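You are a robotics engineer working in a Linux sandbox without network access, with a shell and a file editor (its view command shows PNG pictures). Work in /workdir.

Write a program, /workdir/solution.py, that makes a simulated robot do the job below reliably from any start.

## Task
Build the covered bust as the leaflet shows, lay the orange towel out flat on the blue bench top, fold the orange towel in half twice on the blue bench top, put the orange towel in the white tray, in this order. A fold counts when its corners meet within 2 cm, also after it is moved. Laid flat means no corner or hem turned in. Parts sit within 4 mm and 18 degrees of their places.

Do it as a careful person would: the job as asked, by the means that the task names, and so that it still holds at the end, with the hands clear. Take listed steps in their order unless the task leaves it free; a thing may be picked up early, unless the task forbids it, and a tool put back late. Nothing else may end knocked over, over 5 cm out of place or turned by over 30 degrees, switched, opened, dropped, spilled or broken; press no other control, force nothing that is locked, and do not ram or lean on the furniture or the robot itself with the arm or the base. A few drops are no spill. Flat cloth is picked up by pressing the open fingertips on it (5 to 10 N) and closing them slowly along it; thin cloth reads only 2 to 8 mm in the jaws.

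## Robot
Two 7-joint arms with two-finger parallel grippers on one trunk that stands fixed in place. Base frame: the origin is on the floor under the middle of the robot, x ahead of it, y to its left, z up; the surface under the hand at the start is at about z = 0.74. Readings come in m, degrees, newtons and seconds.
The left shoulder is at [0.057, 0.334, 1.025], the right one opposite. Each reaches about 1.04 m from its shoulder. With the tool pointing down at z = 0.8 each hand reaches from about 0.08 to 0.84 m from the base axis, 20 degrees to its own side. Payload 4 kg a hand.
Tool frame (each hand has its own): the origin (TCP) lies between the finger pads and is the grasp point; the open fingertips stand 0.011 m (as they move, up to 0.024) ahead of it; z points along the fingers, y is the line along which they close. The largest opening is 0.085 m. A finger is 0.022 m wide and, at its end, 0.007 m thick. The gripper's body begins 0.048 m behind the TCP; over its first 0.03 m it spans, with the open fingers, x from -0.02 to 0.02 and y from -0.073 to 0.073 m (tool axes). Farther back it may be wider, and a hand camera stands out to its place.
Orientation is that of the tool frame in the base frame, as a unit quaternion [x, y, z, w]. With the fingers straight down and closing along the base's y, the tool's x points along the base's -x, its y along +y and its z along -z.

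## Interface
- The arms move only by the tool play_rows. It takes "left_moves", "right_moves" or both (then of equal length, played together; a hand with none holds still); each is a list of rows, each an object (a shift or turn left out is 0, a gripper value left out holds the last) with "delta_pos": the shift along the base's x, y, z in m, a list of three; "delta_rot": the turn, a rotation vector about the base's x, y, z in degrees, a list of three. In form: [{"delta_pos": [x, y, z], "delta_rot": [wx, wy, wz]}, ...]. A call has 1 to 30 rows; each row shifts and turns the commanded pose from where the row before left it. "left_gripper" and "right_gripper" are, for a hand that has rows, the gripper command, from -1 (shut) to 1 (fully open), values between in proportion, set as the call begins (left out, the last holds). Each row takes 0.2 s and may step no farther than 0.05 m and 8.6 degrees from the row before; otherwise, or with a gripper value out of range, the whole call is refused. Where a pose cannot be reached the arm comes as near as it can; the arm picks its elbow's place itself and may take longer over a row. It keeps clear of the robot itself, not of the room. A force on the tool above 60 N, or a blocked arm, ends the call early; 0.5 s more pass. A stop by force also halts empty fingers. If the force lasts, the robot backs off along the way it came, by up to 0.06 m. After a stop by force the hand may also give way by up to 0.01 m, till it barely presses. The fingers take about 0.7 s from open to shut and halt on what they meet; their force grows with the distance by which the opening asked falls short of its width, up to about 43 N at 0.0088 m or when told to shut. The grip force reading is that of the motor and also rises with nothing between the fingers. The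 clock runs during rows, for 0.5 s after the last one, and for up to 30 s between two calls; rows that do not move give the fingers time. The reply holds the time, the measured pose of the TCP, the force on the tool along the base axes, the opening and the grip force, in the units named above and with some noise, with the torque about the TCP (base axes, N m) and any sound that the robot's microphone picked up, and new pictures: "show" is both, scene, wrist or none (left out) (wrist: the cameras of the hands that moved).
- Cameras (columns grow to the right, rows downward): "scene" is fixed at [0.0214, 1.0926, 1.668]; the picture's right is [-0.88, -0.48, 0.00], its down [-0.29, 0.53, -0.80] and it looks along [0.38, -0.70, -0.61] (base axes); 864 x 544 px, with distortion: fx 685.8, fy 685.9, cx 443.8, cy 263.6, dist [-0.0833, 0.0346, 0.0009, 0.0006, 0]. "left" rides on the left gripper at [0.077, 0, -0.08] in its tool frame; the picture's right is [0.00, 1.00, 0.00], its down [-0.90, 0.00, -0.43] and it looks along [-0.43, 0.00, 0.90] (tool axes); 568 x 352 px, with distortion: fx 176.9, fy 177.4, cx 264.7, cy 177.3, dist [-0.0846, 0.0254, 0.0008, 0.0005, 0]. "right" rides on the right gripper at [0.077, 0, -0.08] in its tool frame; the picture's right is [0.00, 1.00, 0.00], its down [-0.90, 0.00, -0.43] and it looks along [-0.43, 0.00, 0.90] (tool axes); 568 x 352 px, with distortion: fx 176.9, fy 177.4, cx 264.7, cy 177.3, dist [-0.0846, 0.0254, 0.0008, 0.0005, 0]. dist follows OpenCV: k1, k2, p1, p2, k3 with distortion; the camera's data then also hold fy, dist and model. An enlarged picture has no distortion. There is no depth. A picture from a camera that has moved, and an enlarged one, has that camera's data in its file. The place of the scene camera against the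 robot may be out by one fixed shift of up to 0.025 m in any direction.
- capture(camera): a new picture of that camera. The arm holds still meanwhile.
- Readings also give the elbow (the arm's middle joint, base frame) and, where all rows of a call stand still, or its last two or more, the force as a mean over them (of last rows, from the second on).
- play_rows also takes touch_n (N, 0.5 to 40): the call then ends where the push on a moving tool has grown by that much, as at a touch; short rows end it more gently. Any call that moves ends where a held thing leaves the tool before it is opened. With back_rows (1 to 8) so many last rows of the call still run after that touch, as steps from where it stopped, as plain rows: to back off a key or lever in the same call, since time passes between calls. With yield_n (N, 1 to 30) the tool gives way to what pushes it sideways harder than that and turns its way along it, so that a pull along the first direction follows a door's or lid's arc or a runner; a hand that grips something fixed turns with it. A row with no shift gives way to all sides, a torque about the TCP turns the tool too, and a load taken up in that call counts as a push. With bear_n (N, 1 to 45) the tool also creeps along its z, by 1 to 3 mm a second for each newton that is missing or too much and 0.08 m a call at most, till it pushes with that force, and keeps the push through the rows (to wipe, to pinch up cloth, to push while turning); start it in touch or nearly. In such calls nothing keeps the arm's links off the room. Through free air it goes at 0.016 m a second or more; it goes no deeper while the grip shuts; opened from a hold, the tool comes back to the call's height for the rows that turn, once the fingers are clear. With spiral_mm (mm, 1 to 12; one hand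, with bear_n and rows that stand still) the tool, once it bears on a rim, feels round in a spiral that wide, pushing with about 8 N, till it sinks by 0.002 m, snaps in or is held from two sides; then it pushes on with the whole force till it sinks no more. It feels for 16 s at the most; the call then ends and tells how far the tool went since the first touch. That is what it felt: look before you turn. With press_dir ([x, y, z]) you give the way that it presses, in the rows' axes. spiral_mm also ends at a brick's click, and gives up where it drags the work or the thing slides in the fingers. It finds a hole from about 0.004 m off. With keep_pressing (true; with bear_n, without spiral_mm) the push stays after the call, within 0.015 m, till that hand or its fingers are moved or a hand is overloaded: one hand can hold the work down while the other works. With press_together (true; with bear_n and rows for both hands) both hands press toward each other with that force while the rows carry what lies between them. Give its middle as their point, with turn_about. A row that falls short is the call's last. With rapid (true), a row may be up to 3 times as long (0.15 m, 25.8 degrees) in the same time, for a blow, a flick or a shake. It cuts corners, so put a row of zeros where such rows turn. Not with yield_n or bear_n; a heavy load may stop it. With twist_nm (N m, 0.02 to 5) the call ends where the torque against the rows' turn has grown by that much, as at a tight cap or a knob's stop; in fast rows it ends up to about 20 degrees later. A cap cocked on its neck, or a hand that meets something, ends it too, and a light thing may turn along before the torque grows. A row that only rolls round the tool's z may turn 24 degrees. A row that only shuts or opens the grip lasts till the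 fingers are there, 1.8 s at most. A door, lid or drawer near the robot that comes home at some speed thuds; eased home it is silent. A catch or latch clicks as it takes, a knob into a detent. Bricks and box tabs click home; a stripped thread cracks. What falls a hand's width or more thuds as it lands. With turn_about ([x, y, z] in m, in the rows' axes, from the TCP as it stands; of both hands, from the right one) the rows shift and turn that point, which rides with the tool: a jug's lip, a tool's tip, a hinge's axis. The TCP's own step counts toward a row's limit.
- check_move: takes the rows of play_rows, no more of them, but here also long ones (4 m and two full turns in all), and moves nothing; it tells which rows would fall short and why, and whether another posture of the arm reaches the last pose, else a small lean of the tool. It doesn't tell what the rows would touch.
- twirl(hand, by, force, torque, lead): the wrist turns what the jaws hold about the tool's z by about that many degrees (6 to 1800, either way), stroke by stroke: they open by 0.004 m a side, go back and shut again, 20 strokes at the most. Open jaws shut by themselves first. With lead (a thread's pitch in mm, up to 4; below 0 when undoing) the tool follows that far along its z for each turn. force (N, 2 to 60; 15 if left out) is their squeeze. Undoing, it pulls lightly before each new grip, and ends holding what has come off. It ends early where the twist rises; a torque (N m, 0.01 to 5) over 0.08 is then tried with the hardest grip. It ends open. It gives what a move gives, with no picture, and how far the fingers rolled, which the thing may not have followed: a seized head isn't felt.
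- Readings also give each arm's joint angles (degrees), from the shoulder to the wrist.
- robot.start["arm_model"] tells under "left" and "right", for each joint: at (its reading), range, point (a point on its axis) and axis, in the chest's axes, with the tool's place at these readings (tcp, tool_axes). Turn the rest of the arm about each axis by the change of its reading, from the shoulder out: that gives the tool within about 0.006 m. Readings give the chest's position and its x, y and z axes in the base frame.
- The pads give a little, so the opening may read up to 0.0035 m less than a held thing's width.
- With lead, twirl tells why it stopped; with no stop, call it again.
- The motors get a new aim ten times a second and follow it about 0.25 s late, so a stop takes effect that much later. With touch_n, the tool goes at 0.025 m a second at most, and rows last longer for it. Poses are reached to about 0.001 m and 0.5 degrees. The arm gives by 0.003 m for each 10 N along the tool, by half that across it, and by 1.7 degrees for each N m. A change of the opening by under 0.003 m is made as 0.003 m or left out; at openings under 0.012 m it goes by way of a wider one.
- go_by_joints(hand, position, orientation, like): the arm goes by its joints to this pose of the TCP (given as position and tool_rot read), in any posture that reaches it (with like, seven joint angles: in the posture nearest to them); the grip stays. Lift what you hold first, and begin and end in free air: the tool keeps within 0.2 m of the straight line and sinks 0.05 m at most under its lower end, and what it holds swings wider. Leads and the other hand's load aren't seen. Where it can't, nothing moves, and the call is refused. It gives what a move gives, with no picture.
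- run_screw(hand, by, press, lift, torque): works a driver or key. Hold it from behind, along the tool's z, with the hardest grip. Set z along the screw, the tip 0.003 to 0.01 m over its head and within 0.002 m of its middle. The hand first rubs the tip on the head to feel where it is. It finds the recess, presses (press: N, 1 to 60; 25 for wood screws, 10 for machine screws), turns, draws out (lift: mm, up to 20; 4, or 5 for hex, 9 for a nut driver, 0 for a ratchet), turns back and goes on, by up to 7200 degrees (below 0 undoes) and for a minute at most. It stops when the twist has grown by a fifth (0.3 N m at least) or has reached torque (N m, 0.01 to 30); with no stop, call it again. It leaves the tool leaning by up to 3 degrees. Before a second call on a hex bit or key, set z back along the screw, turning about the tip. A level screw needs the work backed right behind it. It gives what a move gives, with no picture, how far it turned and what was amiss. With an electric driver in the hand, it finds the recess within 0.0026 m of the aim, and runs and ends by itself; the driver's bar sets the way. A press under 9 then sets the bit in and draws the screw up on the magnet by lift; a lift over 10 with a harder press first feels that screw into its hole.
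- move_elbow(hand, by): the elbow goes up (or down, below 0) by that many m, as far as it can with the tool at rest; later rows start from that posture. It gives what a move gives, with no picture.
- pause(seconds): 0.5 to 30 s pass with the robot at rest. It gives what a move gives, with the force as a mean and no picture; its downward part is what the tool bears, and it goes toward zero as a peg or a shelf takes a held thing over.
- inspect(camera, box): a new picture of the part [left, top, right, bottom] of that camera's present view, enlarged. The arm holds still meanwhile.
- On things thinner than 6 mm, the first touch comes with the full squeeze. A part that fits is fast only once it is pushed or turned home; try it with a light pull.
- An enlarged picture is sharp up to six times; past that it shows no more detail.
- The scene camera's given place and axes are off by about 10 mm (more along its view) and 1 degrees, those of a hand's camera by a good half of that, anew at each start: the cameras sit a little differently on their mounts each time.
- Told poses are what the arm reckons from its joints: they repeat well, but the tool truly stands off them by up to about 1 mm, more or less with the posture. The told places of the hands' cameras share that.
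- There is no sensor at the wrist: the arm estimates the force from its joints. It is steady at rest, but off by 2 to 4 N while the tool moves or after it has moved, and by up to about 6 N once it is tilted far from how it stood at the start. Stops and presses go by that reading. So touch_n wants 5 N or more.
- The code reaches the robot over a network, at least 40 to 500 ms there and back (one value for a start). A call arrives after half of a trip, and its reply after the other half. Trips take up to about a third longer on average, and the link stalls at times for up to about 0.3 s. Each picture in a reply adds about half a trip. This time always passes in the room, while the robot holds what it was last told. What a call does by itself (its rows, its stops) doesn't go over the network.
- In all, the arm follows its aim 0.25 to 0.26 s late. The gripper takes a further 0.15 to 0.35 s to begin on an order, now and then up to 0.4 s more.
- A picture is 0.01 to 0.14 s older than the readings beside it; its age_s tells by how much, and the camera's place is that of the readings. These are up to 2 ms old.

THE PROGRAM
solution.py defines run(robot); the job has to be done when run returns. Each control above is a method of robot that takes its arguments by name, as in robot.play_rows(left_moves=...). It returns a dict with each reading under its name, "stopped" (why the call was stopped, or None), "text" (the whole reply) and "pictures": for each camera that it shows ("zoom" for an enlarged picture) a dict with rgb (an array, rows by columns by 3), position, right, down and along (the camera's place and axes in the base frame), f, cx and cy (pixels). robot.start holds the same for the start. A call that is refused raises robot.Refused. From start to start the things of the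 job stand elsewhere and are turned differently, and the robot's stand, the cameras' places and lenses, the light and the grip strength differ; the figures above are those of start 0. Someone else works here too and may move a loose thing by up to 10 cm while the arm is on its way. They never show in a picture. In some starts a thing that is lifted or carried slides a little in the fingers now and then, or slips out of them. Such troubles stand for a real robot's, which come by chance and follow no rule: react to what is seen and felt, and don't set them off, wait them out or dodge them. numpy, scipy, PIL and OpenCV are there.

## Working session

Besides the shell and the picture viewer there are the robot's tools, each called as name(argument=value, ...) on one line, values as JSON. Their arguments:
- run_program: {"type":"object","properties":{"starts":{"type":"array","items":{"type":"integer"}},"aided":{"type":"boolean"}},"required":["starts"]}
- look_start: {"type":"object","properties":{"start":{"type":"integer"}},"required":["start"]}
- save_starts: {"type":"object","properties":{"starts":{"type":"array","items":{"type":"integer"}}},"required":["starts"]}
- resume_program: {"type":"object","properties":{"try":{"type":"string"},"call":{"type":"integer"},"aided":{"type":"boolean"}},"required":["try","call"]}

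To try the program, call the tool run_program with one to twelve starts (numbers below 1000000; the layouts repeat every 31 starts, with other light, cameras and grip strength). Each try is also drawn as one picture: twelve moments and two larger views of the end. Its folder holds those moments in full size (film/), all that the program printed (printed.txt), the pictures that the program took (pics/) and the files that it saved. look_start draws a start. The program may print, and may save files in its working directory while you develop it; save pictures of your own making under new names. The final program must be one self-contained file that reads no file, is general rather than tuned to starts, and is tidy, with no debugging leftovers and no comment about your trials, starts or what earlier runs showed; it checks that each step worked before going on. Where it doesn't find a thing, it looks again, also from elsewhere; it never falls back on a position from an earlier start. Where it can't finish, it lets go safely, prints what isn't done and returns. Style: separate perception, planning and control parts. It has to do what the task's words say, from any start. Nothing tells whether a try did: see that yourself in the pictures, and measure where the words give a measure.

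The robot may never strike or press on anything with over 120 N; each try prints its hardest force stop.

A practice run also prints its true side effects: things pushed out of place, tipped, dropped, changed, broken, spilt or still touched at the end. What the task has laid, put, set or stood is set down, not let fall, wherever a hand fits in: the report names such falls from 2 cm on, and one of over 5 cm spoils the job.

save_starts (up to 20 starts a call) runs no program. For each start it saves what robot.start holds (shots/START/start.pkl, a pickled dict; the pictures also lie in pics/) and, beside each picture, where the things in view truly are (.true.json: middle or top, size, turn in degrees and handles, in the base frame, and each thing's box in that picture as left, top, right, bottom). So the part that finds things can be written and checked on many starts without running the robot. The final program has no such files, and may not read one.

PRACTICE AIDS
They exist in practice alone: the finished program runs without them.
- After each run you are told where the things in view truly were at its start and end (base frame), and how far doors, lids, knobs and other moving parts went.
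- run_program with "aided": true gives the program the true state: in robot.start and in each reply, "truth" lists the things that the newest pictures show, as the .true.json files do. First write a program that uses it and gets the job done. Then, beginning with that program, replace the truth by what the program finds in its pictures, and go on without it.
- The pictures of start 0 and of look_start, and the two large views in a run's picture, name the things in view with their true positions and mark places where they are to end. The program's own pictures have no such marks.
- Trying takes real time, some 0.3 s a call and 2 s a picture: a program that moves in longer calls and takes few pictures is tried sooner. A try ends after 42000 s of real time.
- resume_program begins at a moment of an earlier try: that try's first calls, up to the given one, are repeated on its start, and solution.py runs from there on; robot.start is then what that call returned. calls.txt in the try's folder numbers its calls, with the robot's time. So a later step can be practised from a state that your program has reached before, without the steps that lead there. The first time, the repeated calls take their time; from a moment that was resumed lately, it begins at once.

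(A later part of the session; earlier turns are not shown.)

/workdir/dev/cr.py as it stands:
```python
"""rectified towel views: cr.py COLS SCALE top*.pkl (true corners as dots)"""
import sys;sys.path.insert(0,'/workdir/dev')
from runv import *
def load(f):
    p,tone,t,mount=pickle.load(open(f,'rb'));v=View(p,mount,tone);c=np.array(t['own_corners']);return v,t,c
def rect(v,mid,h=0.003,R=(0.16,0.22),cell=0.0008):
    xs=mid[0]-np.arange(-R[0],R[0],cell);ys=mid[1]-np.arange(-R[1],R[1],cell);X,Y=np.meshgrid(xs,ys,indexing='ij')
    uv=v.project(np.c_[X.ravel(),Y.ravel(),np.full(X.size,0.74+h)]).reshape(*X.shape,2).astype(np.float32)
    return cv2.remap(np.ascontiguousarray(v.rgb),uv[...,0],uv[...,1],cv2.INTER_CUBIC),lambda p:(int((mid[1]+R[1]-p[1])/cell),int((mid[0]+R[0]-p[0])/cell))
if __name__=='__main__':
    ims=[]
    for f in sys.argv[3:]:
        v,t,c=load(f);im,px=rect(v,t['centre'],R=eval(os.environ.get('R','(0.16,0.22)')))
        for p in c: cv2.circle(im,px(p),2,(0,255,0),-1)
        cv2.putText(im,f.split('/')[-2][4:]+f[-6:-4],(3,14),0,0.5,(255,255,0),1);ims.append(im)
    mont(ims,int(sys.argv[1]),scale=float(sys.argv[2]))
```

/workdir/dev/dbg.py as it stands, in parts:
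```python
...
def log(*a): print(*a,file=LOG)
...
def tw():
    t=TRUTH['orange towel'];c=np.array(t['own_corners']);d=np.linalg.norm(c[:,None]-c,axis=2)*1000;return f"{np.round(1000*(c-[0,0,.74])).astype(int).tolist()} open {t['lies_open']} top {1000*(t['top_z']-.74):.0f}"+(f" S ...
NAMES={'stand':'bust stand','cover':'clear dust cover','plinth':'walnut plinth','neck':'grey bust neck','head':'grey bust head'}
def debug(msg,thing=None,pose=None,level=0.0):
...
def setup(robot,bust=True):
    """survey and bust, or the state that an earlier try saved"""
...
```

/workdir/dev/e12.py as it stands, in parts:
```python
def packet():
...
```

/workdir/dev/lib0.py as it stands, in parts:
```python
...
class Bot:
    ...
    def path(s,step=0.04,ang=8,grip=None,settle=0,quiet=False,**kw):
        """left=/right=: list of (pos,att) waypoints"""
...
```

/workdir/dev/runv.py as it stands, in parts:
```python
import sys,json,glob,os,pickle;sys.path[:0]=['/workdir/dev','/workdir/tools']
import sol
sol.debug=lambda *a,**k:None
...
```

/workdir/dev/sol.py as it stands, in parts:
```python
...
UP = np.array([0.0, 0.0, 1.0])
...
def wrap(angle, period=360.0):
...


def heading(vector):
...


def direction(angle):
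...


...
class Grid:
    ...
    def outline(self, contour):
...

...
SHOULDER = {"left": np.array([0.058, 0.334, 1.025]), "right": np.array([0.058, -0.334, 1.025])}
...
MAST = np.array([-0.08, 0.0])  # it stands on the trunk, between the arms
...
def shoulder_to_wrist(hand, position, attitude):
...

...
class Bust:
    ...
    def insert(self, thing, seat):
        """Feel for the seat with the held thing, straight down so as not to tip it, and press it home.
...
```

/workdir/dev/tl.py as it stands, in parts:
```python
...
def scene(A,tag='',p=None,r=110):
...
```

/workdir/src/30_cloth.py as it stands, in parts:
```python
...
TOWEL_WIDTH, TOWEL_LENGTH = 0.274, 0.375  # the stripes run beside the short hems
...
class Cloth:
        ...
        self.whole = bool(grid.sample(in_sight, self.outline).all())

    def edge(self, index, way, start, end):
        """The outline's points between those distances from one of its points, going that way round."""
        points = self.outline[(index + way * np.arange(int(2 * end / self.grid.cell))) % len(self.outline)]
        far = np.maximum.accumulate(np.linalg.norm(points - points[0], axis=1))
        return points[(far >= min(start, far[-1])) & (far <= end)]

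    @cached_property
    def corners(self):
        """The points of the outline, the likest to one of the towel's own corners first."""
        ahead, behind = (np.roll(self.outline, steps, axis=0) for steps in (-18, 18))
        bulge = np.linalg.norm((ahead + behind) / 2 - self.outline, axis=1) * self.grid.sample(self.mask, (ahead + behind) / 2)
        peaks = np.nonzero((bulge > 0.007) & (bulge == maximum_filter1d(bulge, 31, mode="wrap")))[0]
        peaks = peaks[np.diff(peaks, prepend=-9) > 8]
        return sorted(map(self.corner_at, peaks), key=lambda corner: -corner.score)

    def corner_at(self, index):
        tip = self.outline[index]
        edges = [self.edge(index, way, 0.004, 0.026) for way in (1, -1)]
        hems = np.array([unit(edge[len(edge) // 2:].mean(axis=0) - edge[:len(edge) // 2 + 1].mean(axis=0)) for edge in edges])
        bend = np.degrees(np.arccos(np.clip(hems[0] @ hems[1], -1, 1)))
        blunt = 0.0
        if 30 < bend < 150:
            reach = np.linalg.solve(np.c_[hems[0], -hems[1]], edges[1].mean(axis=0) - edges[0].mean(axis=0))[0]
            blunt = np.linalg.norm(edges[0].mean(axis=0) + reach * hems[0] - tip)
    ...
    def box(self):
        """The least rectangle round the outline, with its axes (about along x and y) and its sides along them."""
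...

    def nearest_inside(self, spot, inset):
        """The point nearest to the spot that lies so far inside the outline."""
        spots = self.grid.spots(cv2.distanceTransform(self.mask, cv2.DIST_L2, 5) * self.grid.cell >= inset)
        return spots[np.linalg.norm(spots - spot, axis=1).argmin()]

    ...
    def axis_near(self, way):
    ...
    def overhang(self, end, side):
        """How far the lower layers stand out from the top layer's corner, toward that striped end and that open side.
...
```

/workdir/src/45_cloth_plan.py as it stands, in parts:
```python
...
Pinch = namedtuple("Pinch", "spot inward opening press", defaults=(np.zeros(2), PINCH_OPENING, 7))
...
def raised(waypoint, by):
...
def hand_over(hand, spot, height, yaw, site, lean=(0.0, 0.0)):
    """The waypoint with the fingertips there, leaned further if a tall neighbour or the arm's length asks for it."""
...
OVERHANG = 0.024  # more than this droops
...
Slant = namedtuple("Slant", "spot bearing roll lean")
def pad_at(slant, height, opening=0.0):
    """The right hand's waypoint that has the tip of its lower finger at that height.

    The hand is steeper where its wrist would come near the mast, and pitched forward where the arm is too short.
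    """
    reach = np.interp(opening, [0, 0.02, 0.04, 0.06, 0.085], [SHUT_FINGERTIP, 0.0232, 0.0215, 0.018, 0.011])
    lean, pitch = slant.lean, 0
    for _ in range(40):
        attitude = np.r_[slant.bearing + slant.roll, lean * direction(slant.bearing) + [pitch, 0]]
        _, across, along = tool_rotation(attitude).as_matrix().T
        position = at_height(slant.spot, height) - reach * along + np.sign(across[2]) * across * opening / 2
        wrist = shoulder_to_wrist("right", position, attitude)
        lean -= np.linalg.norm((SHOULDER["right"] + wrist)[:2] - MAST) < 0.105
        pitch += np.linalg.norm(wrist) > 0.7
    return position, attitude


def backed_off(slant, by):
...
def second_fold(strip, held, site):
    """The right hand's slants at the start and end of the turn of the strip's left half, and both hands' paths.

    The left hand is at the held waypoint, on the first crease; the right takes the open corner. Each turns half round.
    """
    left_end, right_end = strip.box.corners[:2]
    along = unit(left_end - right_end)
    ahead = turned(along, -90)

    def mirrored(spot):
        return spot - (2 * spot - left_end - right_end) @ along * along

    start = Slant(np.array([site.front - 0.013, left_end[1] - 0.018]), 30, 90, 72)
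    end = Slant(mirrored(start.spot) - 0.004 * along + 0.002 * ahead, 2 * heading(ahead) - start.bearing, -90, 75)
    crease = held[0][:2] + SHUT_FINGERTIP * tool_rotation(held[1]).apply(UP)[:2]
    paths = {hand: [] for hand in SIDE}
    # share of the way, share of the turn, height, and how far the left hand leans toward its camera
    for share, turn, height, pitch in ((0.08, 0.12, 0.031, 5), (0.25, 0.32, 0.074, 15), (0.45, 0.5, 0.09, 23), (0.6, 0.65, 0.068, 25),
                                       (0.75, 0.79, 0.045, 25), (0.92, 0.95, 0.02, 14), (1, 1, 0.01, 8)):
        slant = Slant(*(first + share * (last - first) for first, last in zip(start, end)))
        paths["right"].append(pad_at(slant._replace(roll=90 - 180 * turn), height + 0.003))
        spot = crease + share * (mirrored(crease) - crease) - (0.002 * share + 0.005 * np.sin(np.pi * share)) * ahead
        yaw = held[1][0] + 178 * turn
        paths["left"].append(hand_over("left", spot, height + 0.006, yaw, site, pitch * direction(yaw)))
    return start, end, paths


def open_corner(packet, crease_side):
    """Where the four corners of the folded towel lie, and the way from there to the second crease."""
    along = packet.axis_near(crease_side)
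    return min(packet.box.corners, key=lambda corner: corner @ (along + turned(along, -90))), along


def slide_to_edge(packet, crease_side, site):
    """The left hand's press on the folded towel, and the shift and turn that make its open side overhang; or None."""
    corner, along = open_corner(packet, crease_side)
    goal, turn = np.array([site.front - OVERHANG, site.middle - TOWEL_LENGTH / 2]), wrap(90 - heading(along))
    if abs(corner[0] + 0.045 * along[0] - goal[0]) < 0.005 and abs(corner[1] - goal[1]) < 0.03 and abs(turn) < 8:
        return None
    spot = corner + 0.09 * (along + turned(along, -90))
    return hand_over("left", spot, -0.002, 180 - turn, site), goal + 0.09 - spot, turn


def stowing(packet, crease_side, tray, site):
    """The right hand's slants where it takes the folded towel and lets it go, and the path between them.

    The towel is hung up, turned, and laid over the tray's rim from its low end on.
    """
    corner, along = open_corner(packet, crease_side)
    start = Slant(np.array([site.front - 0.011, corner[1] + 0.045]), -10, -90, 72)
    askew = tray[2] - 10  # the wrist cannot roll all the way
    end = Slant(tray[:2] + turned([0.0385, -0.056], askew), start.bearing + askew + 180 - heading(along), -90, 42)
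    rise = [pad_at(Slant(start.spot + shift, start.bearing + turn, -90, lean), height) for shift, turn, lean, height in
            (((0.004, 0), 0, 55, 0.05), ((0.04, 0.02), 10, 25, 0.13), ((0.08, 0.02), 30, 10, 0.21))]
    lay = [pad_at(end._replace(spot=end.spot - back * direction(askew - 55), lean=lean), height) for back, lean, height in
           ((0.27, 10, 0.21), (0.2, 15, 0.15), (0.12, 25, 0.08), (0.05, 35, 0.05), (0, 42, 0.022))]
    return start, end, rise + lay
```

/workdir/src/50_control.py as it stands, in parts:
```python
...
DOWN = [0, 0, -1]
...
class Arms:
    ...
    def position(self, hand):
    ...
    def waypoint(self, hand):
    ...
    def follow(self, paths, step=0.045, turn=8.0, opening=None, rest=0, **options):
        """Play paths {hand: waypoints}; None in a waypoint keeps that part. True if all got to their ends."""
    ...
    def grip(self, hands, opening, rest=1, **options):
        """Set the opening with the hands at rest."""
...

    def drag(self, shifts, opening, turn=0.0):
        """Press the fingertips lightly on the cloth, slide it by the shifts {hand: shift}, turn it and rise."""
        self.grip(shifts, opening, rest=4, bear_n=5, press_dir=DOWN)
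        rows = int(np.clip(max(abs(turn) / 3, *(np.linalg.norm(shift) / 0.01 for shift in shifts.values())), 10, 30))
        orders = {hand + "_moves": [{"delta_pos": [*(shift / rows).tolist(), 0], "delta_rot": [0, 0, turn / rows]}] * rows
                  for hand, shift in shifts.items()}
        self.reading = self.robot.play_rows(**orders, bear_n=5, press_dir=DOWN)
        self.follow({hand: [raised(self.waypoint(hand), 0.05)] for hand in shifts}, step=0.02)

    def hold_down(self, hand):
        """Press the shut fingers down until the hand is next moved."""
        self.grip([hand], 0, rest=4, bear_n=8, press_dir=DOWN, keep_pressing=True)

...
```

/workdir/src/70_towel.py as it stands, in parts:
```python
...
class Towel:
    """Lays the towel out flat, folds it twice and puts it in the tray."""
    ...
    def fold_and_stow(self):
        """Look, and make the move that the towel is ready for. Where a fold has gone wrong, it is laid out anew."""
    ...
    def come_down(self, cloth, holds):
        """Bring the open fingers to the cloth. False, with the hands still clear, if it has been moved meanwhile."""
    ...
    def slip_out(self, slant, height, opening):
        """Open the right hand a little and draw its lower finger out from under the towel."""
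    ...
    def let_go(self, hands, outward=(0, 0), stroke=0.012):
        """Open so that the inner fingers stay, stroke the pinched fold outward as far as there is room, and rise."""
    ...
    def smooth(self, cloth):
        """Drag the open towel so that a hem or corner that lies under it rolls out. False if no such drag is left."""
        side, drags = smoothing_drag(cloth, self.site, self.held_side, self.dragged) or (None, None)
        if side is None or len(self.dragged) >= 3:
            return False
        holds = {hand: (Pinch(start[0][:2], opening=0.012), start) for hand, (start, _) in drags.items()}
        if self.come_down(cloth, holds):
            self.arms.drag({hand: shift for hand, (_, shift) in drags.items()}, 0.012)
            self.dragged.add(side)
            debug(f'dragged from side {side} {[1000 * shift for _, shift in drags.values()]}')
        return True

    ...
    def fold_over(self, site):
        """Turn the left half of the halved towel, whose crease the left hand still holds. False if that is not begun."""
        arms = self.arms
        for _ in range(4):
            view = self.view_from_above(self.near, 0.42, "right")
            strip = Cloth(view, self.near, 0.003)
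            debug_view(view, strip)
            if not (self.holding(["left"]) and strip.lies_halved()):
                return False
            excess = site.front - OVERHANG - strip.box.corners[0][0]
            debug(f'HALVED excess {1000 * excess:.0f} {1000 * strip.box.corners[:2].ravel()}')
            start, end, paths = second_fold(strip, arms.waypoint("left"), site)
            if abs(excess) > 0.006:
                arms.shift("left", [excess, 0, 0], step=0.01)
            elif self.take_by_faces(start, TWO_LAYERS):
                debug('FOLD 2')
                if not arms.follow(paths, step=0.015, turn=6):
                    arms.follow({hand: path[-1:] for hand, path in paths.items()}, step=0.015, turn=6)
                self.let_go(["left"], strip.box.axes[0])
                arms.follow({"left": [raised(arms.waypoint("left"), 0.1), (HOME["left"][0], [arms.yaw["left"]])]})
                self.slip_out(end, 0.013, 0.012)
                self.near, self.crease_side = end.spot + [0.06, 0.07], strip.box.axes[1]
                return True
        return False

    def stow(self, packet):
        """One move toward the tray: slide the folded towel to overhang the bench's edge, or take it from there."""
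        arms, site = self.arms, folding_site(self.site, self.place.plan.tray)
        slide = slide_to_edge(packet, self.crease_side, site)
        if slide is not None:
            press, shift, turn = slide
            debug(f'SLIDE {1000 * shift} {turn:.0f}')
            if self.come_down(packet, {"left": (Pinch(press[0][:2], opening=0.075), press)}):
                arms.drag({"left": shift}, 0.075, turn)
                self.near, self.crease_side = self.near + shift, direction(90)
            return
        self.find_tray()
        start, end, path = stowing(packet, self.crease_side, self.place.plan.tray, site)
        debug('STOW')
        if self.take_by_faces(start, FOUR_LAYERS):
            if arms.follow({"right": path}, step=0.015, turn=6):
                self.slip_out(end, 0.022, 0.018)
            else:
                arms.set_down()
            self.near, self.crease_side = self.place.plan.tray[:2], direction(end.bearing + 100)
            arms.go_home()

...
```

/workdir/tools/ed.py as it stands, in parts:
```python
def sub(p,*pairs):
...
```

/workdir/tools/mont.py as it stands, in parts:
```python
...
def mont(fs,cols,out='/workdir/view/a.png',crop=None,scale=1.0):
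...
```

resume_program(try="087_start1", call=202, aided=true)

```text
start 1: the program ran to its end; ended at 613 s after 125 calls; force stops 0; side effects: none; picture: runs/102_start1/film.png
truly, at the start (base frame, m): walnut plinth middle [0.424, 0.153, 0.761], turned -116.0 degrees; grey bust neck middle [0.521, 0.388, 0.772], turned -122.0 degrees; grey bust head middle [0.532, 0.096, 0.773], turned 123.0 degrees; clear dust cover middle [0.708, 0.323, 0.825], turned -138.0 degrees; orange towel middle [0.571, -0.214, 0.759], its own corners [[0.532, -0.182, 0.741], [0.63, -0.111, 0.754], [0.62, -0.21, 0.769], [0.516, -0.348, 0.741]], 30% lying open; blue bench top top [0.72, -0.15, 0.74], turned -90.0 degrees; white tray top [0.56, -0.52, 0.744], turned -90.0 degrees; bust stand middle [0.665, 0.14, 0.757], turned -90.0 degrees; white tray middle [0.56, -0.52, 0.755], turned -90.0 degrees; leaflet middle [0.876, -0.218, 0.873], turned -78.0 degrees
truly, at the end (base frame, m): walnut plinth middle [0.666, 0.118, 0.781], turned -91.0 degrees; grey bust neck middle [0.666, 0.122, 0.814], turned -90.0 degrees; grey bust head middle [0.665, 0.148, 0.863], turned -90.0 degrees; clear dust cover middle [0.665, 0.138, 0.839], turned -137.0 degrees; orange towel middle [0.546, -0.183, 0.742], its own corners [[0.681, -0.371, 0.754], [0.411, -0.365, 0.741], [0.41, 0.005, 0.745], [0.681, 0.005, 0.754]], 98% lying open; white tray top [0.56, -0.523, 0.744], turned -90.0 degrees; bust stand middle [0.665, 0.14, 0.757], turned -90.0 degrees; white tray middle [0.56, -0.523, 0.755], turned -90.0 degrees; leaflet middle [0.876, -0.218, 0.873], turned -78.0 degrees
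```

```bash
cd /workdir; cut -c1-260 runs/102_start1/log.txt; python3 dev/cr.py 3 0.9 runs/102_start1/top*.pkl
```

```text
state /workdir/runs/087_start1/state.pkl
#6 t335 site (np.float64(0.359), np.float64(-0.17999999999999988)) | w 85.3 F [0.2, 1.7, -0.3] j7 -55
#8 t339 VIEW1 [[691, -22, 1], [416, -18, 1], [412, -391, 1], [683, -395, 7]] open 1.0 top 9 area 0.99 whole True misfit 3 sides [271.2 372.7 271.1 372.7]
#8 t339 FOLD 1 | w 85.3 F [-0.9, 1.4, 0.0] j7 91
#16 t358 pinched [('left', array([89.3,  0. ,  0. ]), 2.4), ('right', array([-90.7,   0. ,   0. ]), 2.7)] | w 2.4 F [-1.6, -0.2, 7.8] j7 51
#23 t377 VIEW2 [[338, 215, -5], [336, 210, -5], [382, -162, 2], [382, -160, 1]] open 0.5 top 23 PAIRS 5 area 0.50 whole True misfit 23 sides [134.1 376.3 140.2 370.3]
#23 t377 HALVED excess 9 [ 326.1  217.8  373.4 -162.7] | w 2.4 F [-0.6, 0.1, 0.8] j7 62
#26 t379 VIEW3 [[346, 218, 0], [343, 213, 1], [381, -161, 2], [381, -159, 1]] open 0.5 top 23 PAIRS 6 area 0.50 whole True misfit 23 sides [133.3 375.8 140.3 370.5]
#26 t379 HALVED excess 5 [ 330.2  218.6  374.  -160.9] | w 2.4 F [-1.2, 1.0, -0.1] j7 63
#34 t398 by faces 2.0 | w 2.4 F [-0.9, 1.7, 0.5] j7 63
#34 t398 FOLD 2 | w 2.4 F [-0.9, 1.7, 0.5] j7 63
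#45 t427 VIEW4 [[381, -161, 7], [378, -153, 6], [371, -164, 2], [371, -162, 1]] open 0.27 top 14 SPREAD 14 area 0.26 whole True misfit 6 sides [143.4 186.5 139.9 184. ]
#45 t427 QUARTERED | w 85.3 F [-0.6, 1.2, 0.1] j7 91
#45 t427 SLIDE [-25.4  10.9] -3 | w 85.3 F [-0.6, 1.2, 0.1] j7 91
#54 t446 VIEW5 [[356, -149, 7], [353, -142, 7], [346, -152, 0], [347, -150, -2]] open 0.26 top 14 SPREAD 14 area 0.26 whole True misfit 5 sides [141.  187.2 141.2 184.5]
#54 t446 QUARTERED | w 85.3 F [0.0, 0.2, 0.0] j7 91
#54 t446 SLIDE [-6.3  4.6] 0 | w 85.3 F [0.0, 0.2, 0.0] j7 91
#63 t465 VIEW6 [[353, -147, 7], [351, -139, 7], [344, -149, -3], [346, -147, -7]] open 0.27 top 14 SPREAD 17 area 0.26 whole True misfit 5 sides [141.8 187.3 139.4 184.1]
#63 t465 QUARTERED | w 85.3 F [-1.1, 0.2, -0.1] j7 91
#63 t465 SLIDE [-5.1  0.6] -1 | w 85.3 F [-1.1, 0.2, -0.1] j7 91
#72 t484 VIEW7 [[349, -144, 5], [347, -138, 5], [341, -148, -5], [346, -146, -12]] open 0.27 top 14 SPREAD 19 area 0.25 whole True misfit 6 sides [140.6 187.5 138.7 183.6]
#72 t484 QUARTERED | w 85.3 F [0.5, 0.0, 0.4] j7 92
#74 t488 tray [ 560.  -522.5    0. ] [0.56, -0.523, 0.755] | w 85.3 F [0.1, 0.4, 0.1] j7 90
#74 t488 STOW | w 85.3 F [0.1, 0.4, 0.1] j7 90
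#80 t503 by faces 4.8 | w 85.3 F [-1.2, 1.6, -0.2] j7 90
  NEAR #85 right 3 at [ 575.4 -619.6  792. ] [-20.   14.4  39.5] ['fold_and_stow', 'stow', 'slip_out', 'follow']
#90 t538 VIEW8 [[625, -594, 10], [622, -596, 9], [629, -603, 6], [626, -602, 5]] open 0.21 top 38 SPREAD 11 area 0.20 whole True misfit 16 sides [131.2 156.  157.1 136.1]
#90 t538 pairs [] | w 85.3 F [-0.1, 1.2, 0.1] j7 91
#100 t554 pinched [('right', array([-54.5,   0. ,  -0. ]), 2.7)] | w 85.3 F [0.0, 0.9, -0.7] j7 92
#104 t572 trailed right True 0.0024 | w 38.1 F [-0.3, 1.4, -0.6] j7 91
#108 t579 VIEW9 [[395, -356, 1], [551, -282, 1], [551, -13, 2], [518, -10, 7]] open 0.43 top 36 area 0.42 whole True misfit 33 sides [ 92.8 364.  138.8 388.3]
#108 t579 pairs [(0.9, [435, -353, 550, -33], 0), (0.51, [574, -41, 462, -369], 0)] | w 85.3 F [-0.1, 0.7, -1.2] j7 91
#117 t594 pinched [('left', array([75.4,  0. ,  0. ]), 2.7), ('right', array([-291.4,    0. ,    0. ]), 2.4)] | w 2.7 F [-1.5, 1.9, 9.0] j7 86
#121 t601 stretched 0.355 | w 2.7 F [-0.2, -3.1, -1.3] j7 64
#123 t609 laid inward [ 1. -0.] outward (1, 0) True | w 2.7 F [-0.1, 1.2, -0.3] j7 74
the towel did not come to lie as it should
```

View /workdir/view/a.png

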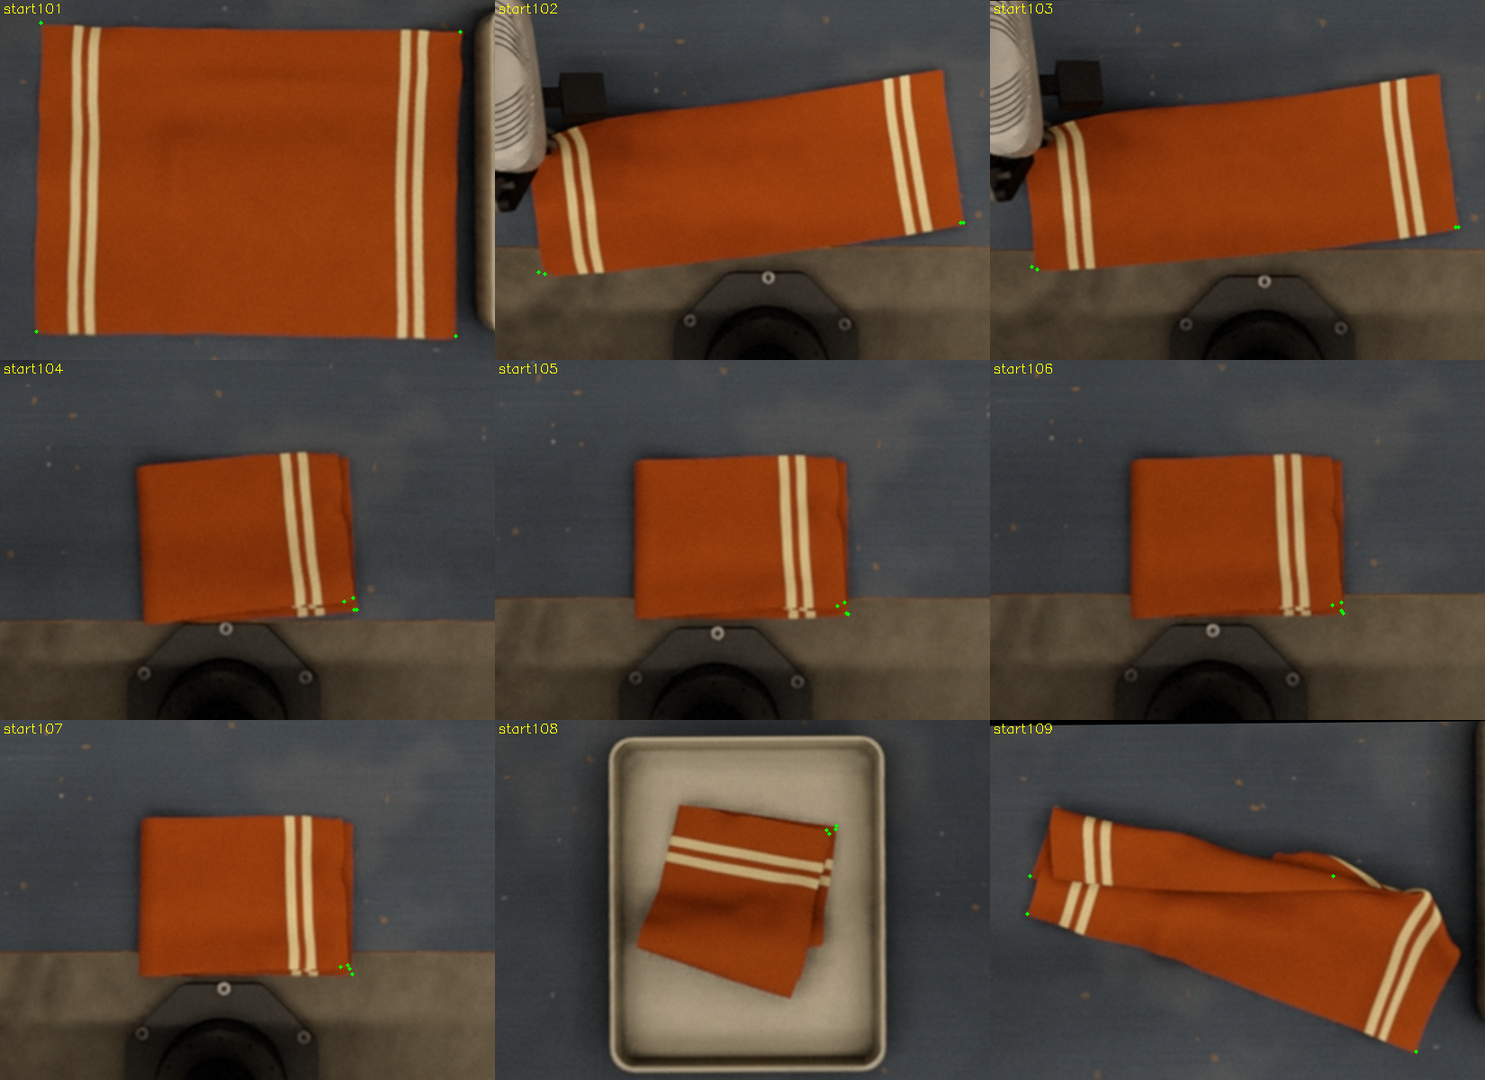

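```bash
cd /workdir && python3 - <<'E'
import sys;sys.path.insert(0,'tools')
from ed import sub
sub('src/30_cloth.py',
('''    def nearest_inside(''','''    @cached_property
    def tips(self):
        """The points of the outline that are nearest to the corners of its box."""
        return self.outline[cKDTree(self.outline).query(self.box.corners)[1]]

    def nearest_x(self, y):
        """How near to the robot the outline comes at that y."""
        return self.outline[np.abs(self.outline[:, 1] - y) < 0.008, 0].min(initial=1.0)

    def nearest_inside('''))
sub('src/45_cloth_plan.py',
('''        wrist = shoulder_to_wrist("right", position, attitude)
        lean -= np.linalg.norm((SHOULDER["right"] + wrist)[:2] - MAST) < 0.105
''','''        wrist = shoulder_to_wrist("right", position, attitude)
        lean -= np.linalg.norm((SHOULDER["right"] + wrist)[:2] - MAST) < 0.105 or np.linalg.norm(wrist) < 0.262
'''),
('The hand is steeper where its wrist would come near the mast, and','The hand is steeper where its wrist would come near the mast or the shoulder, and'),
('strip.box.corners[:2]','strip.tips[:2]'),
(('def open_corner',None),'''def slide_to_edge(packet, crease_side, site):
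    """The right hand's press on the folded towel, and the legs (shift, turn) that make its second crease overhang.

    None if it does so already. The towel is turned well inside the bench's edge.
    """
    middle, turn = packet.box.corners.mean(axis=0), wrap(180 - heading(packet.axis_near(crease_side)))
    goal = np.array([site.front - OVERHANG - 0.004 + TOWEL_LENGTH / 4, site.middle - 0.14])
    if 0.02 < site.front - packet.nearest_x(middle[1]) < 0.04 and abs(middle[1] - goal[1]) < 0.025 and abs(turn) < 10:
        return None
    inside = np.array([site.front + 0.13, site.middle - 0.1])
    legs = [(inside - middle, turn), (goal - inside, 0)] if abs(turn) > 20 else [(goal - middle, turn)]
    return hand_over("right", middle, -0.002, -90 - turn, site), legs


def stowing(packet, tray, site):
    """The right hand's slants where it takes the folded towel by its crease and lets it go, and the path between them.

    The towel is hung up, and drawn in over the tray's far rim.
    """
    start = Slant(np.array([site.front - 0.011, packet.tips[:2, 1].mean()]), heading(packet.box.axes[0]), -90, 72)
    end = Slant(tray[:2] - 0.07 * direction(tray[2]), tray[2], -90, 45)
    rise = [pad_at(start._replace(spot=start.spot + [ahead, 0], lean=lean), height)
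            for ahead, lean, height in ((0.008, 55, 0.06), (0.06, 30, 0.14), (0.13, 15, 0.225))]
    lay = [pad_at(backed_off(end, -ahead)._replace(lean=lean), height) for ahead, lean, height in
           ((0.215, 15, 0.225), (0.215, 15, 0.19), (0.17, 20, 0.165), (0.1, 30, 0.1), (0.03, 40, 0.04), (0, 45, 0.02))]
    return start, end, rise + lay
'''))
sub('src/50_control.py',
(('    def drag(','    def hold_down'),'''    def drag(self, legs, opening):
        """Press the fingertips lightly on the cloth, slide it through the legs {hand: [(shift, turn)]}, and rise."""
        self.grip(legs, opening, rest=4, bear_n=5, press_dir=DOWN)
        for leg in zip(*legs.values()):
            rows = int(np.clip(max(max(abs(turn) / 4, np.linalg.norm(shift) / 0.01) for shift, turn in leg), 10, 30))
            orders = {hand + "_moves": [{"delta_pos": [*(shift / rows).tolist(), 0], "delta_rot": [0, 0, turn / rows]}] * rows
                      for hand, (shift, turn) in zip(legs, leg)}
            self.reading = self.robot.play_rows(**orders, bear_n=5, press_dir=DOWN)
        self.follow({hand: [raised(self.waypoint(hand), 0.05)] for hand in legs}, step=0.02)

'''))
sub('src/70_towel.py',
('self.arms.drag({hand: shift for hand','self.arms.drag({hand: [(shift, 0)] for hand'),
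('''            excess = site.front - OVERHANG - strip.box.corners[0][0]
            debug(f'HALVED excess {1000 * excess:.0f} {1000 * strip.box.corners[:2].ravel()}')
            start, end, paths = second_fold(strip, arms.waypoint("left"), site)
''','''            start, end, paths = second_fold(strip, arms.waypoint("left"), site)
            excess = site.front - OVERHANG - strip.nearest_x(start.spot[1])
            debug(f'HALVED excess {1000 * excess:.0f} {1000 * strip.tips[:2].ravel()}')
'''),
('''                self.let_go(["left"], strip.box.axes[0])
''','''                debug(f'flipped {tw()}')
                self.let_go(["left"], strip.box.axes[0])
                debug(f'left off {tw()}')
'''),
(('            press, shift, turn = slide','            return\n        self.find_tray'),'''            press, legs = slide
            debug(f'SLIDE {legs}')
            if self.come_down(packet, {"right": (Pinch(press[0][:2], opening=0.075), press)}):
                arms.drag({"right": legs}, 0.075)
                self.near, self.crease_side = arms.position("right")[:2], direction(180)
'''),
('stowing(packet, self.crease_side, self.place','stowing(packet, self.place'),
('self.slip_out(end, 0.022, 0.018)','self.slip_out(end, 0.02, 0.018)'),
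('self.near, self.crease_side = self.place.plan.tray[:2], direction(end.bearing + 100)','self.near = self.place.plan.tray[:2]'))
E
cat > dev/d3.py <<'E'

STEPS=3
def run(robot):
    S,A,P=setup(robot);T=Towel(P);T.crease_side=direction(90);T.near=np.array([T.site.front+0.08,-0.06]);T.spread=lambda c:log('REJECTED')
    f=A.follow
    def fol(paths,**k):
        if len(paths.get('right',()))==9:
            for a,b in((0,3),(3,5),(5,7),(7,9)): ok=f({'right':paths['right'][a:b]},**k);scene(A,f'c{b}',r=75,p=A.position('right')-0.08*UP)
            return ok
        return f(paths,**k)
    A.follow=fol
    try: T.fold_and_stow();log('DONE')
    except Trouble as e: log(e)
E
./mk.sh x d3; grep -n "^24[5-8]" runs/102_start1/calls.txt | cut -c1-150; head -3 runs/102_start1/calls.txt | cut -c1-150;  tail -1 runs/102_start1/calls.txt | cut -c1-150
```

```text
245:245 424.6 s play_rows
246:246 426.6 s play_rows
247:247 426.7 s inspect
248:248 429.9 s play_rows
1 2.4 s play_rows
2 7.4 s go_by_joints
3 12.1 s go_by_joints
327 613.0 s play_rows
```

resume_program(try="102_start1", call=247, aided=true)

```text
start 1: the program ran to its end; ended at 526 s after 42 calls; force stops 0; side effects: none; picture: runs/103_start1/film.png
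truly, at the start (base frame, m): walnut plinth middle [0.424, 0.153, 0.761], turned -116.0 degrees; grey bust neck middle [0.521, 0.388, 0.772], turned -122.0 degrees; grey bust head middle [0.532, 0.096, 0.773], turned 123.0 degrees; clear dust cover middle [0.708, 0.323, 0.825], turned -138.0 degrees; orange towel middle [0.571, -0.214, 0.759], its own corners [[0.532, -0.182, 0.741], [0.63, -0.111, 0.754], [0.62, -0.21, 0.769], [0.516, -0.348, 0.741]], 30% lying open; blue bench top top [0.72, -0.15, 0.74], turned -90.0 degrees; white tray top [0.56, -0.52, 0.744], turned -90.0 degrees; bust stand middle [0.665, 0.14, 0.757], turned -90.0 degrees; white tray middle [0.56, -0.52, 0.755], turned -90.0 degrees; leaflet middle [0.876, -0.218, 0.873], turned -78.0 degrees
truly, at the end (base frame, m): walnut plinth middle [0.666, 0.118, 0.781], turned -91.0 degrees; grey bust neck middle [0.666, 0.122, 0.814], turned -90.0 degrees; grey bust head middle [0.665, 0.148, 0.863], turned -90.0 degrees; clear dust cover middle [0.665, 0.138, 0.839], turned -137.0 degrees; orange towel middle [0.566, -0.522, 0.749], its own corners [[0.658, -0.582, 0.749], [0.663, -0.573, 0.749], [0.663, -0.581, 0.746], [0.655, -0.581, 0.745]], 26% lying open; blue bench top top [0.72, -0.15, 0.74], turned -90.0 degrees; white tray top [0.56, -0.523, 0.744], turned -90.0 degrees; white tray middle [0.56, -0.523, 0.755], turned -90.0 degrees
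```

```bash
cd /workdir; cut -c1-260 runs/103_start1/log.txt; cat > dev/both.py <<'E'
"""both.py RUN... : rectified top views and x pictures"""
import sys;sys.path.insert(0,'/workdir/dev')
from cr import *
ims=[]
for r in sys.argv[2:]:
    d=glob.glob(f'/workdir/runs/{r}*')[0]
    for f in sorted(glob.glob(d+'/top*.pkl')):
        v,t,c=load(f);im,px=rect(v,t['centre'],0.005,R=(0.165,0.165) if t['lies_open']<0.3 else (0.22,0.22),cell=0.001 if t['lies_open']<0.3 else 0.00133)
        for p in c: cv2.circle(im,px(p),1,(0,255,0),-1)
        cv2.putText(im,r+':'+f[-6:-4],(3,14),0,0.5,(255,255,0),1);ims.append(im[:330,:330])
    ims+=[cv2.imread(f)[...,::-1] for f in sorted(glob.glob(d+'/x*.png'))]
mont(ims,int(sys.argv[1]),scale=min(1,4.6/int(sys.argv[1])))
E
python3 dev/both.py 4 103
```

```text
state /workdir/runs/087_start1/state.pkl
#6 t432 site (np.float64(0.359), np.float64(-0.17999999999999988)) | w 85.3 F [-0.1, 2.1, -0.9] j7 -50
#8 t436 VIEW1 [[381, -161, 7], [378, -153, 6], [371, -164, 2], [371, -162, 1]] open 0.27 top 14 SPREAD 14 area 0.26 whole True misfit 6 sides [143.4 186.2 140.3 184.5]
#8 t436 QUARTERED | w 85.3 F [0.4, -0.2, -0.4] j7 91
#8 t436 SLIDE [(array([0.1, 0. ]), 87.27368927001953), (array([-0.1, -0. ]), 0)] | w 85.3 F [0.4, -0.2, -0.4] j7 91
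#18 t455 VIEW2 [[522, -153, 6], [515, -156, 6], [525, -164, 2], [523, -163, 1]] open 0.27 top 12 SPREAD 13 area 0.26 whole True misfit 6 sides [182.5 141.1 187.1 140.1]
#18 t455 QUARTERED | w 85.3 F [-0.2, 1.1, -0.5] j7 91
#20 t458 tray [ 557.5 -522.5    0. ] [0.56, -0.523, 0.755] | w 85.3 F [-0.3, 0.8, 0.3] j7 91
#20 t458 STOW | w 85.3 F [-0.3, 0.8, 0.3] j7 91
#26 t476 by faces 4.4 | w 85.3 F [0.1, 0.9, 0.1] j7 91
#28 c3 [[496, -162, 55], [488, -150, 47], [481, -160, 46], [468, -153, 47]] open 0.06 top 238 w 85.3 4.1
#31 c5 [[726, -588, 20], [716, -576, 12], [699, -588, 32], [680, -581, 13]] open 0.07 top 203 w 85.3 4.1
#33 c7 [[693, -593, 22], [695, -583, 26], [696, -588, 5], [689, -576, 5]] open 0.17 top 116 w 85.3 4.1
  NEAR #34 right 0 at [ 470.7 -522.5  776.8] [-90.  45.   0.] ['fold_and_stow', 'stow', 'fol', 'follow']
#35 c9 [[658, -582, 9], [662, -573, 9], [663, -581, 6], [655, -581, 5]] open 0.25 top 43 w 85.3 4.1
  NEAR #36 right -2 at [ 474.1 -522.4  779.8] [-90.1  45.1   0. ] ['slip_out', 'go', 'fol', 'follow']
  NEAR #37 right 1 at [ 472.  -522.2  783. ] [-90.1  44.5  -0.1] ['stow', 'slip_out', 'fol', 'follow']
#42 t526 VIEW3 [[658, -582, 9], [663, -573, 9], [663, -581, 6], [655, -581, 5]] open 0.26 top 43 SPREAD 12 area 0.25 whole True misfit 5 sides [184.5 136.8 192.1 137.3]
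#42 t526 QUARTERED | w 85.3 F [0.4, 1.1, -1.0] j7 91
DONE
```

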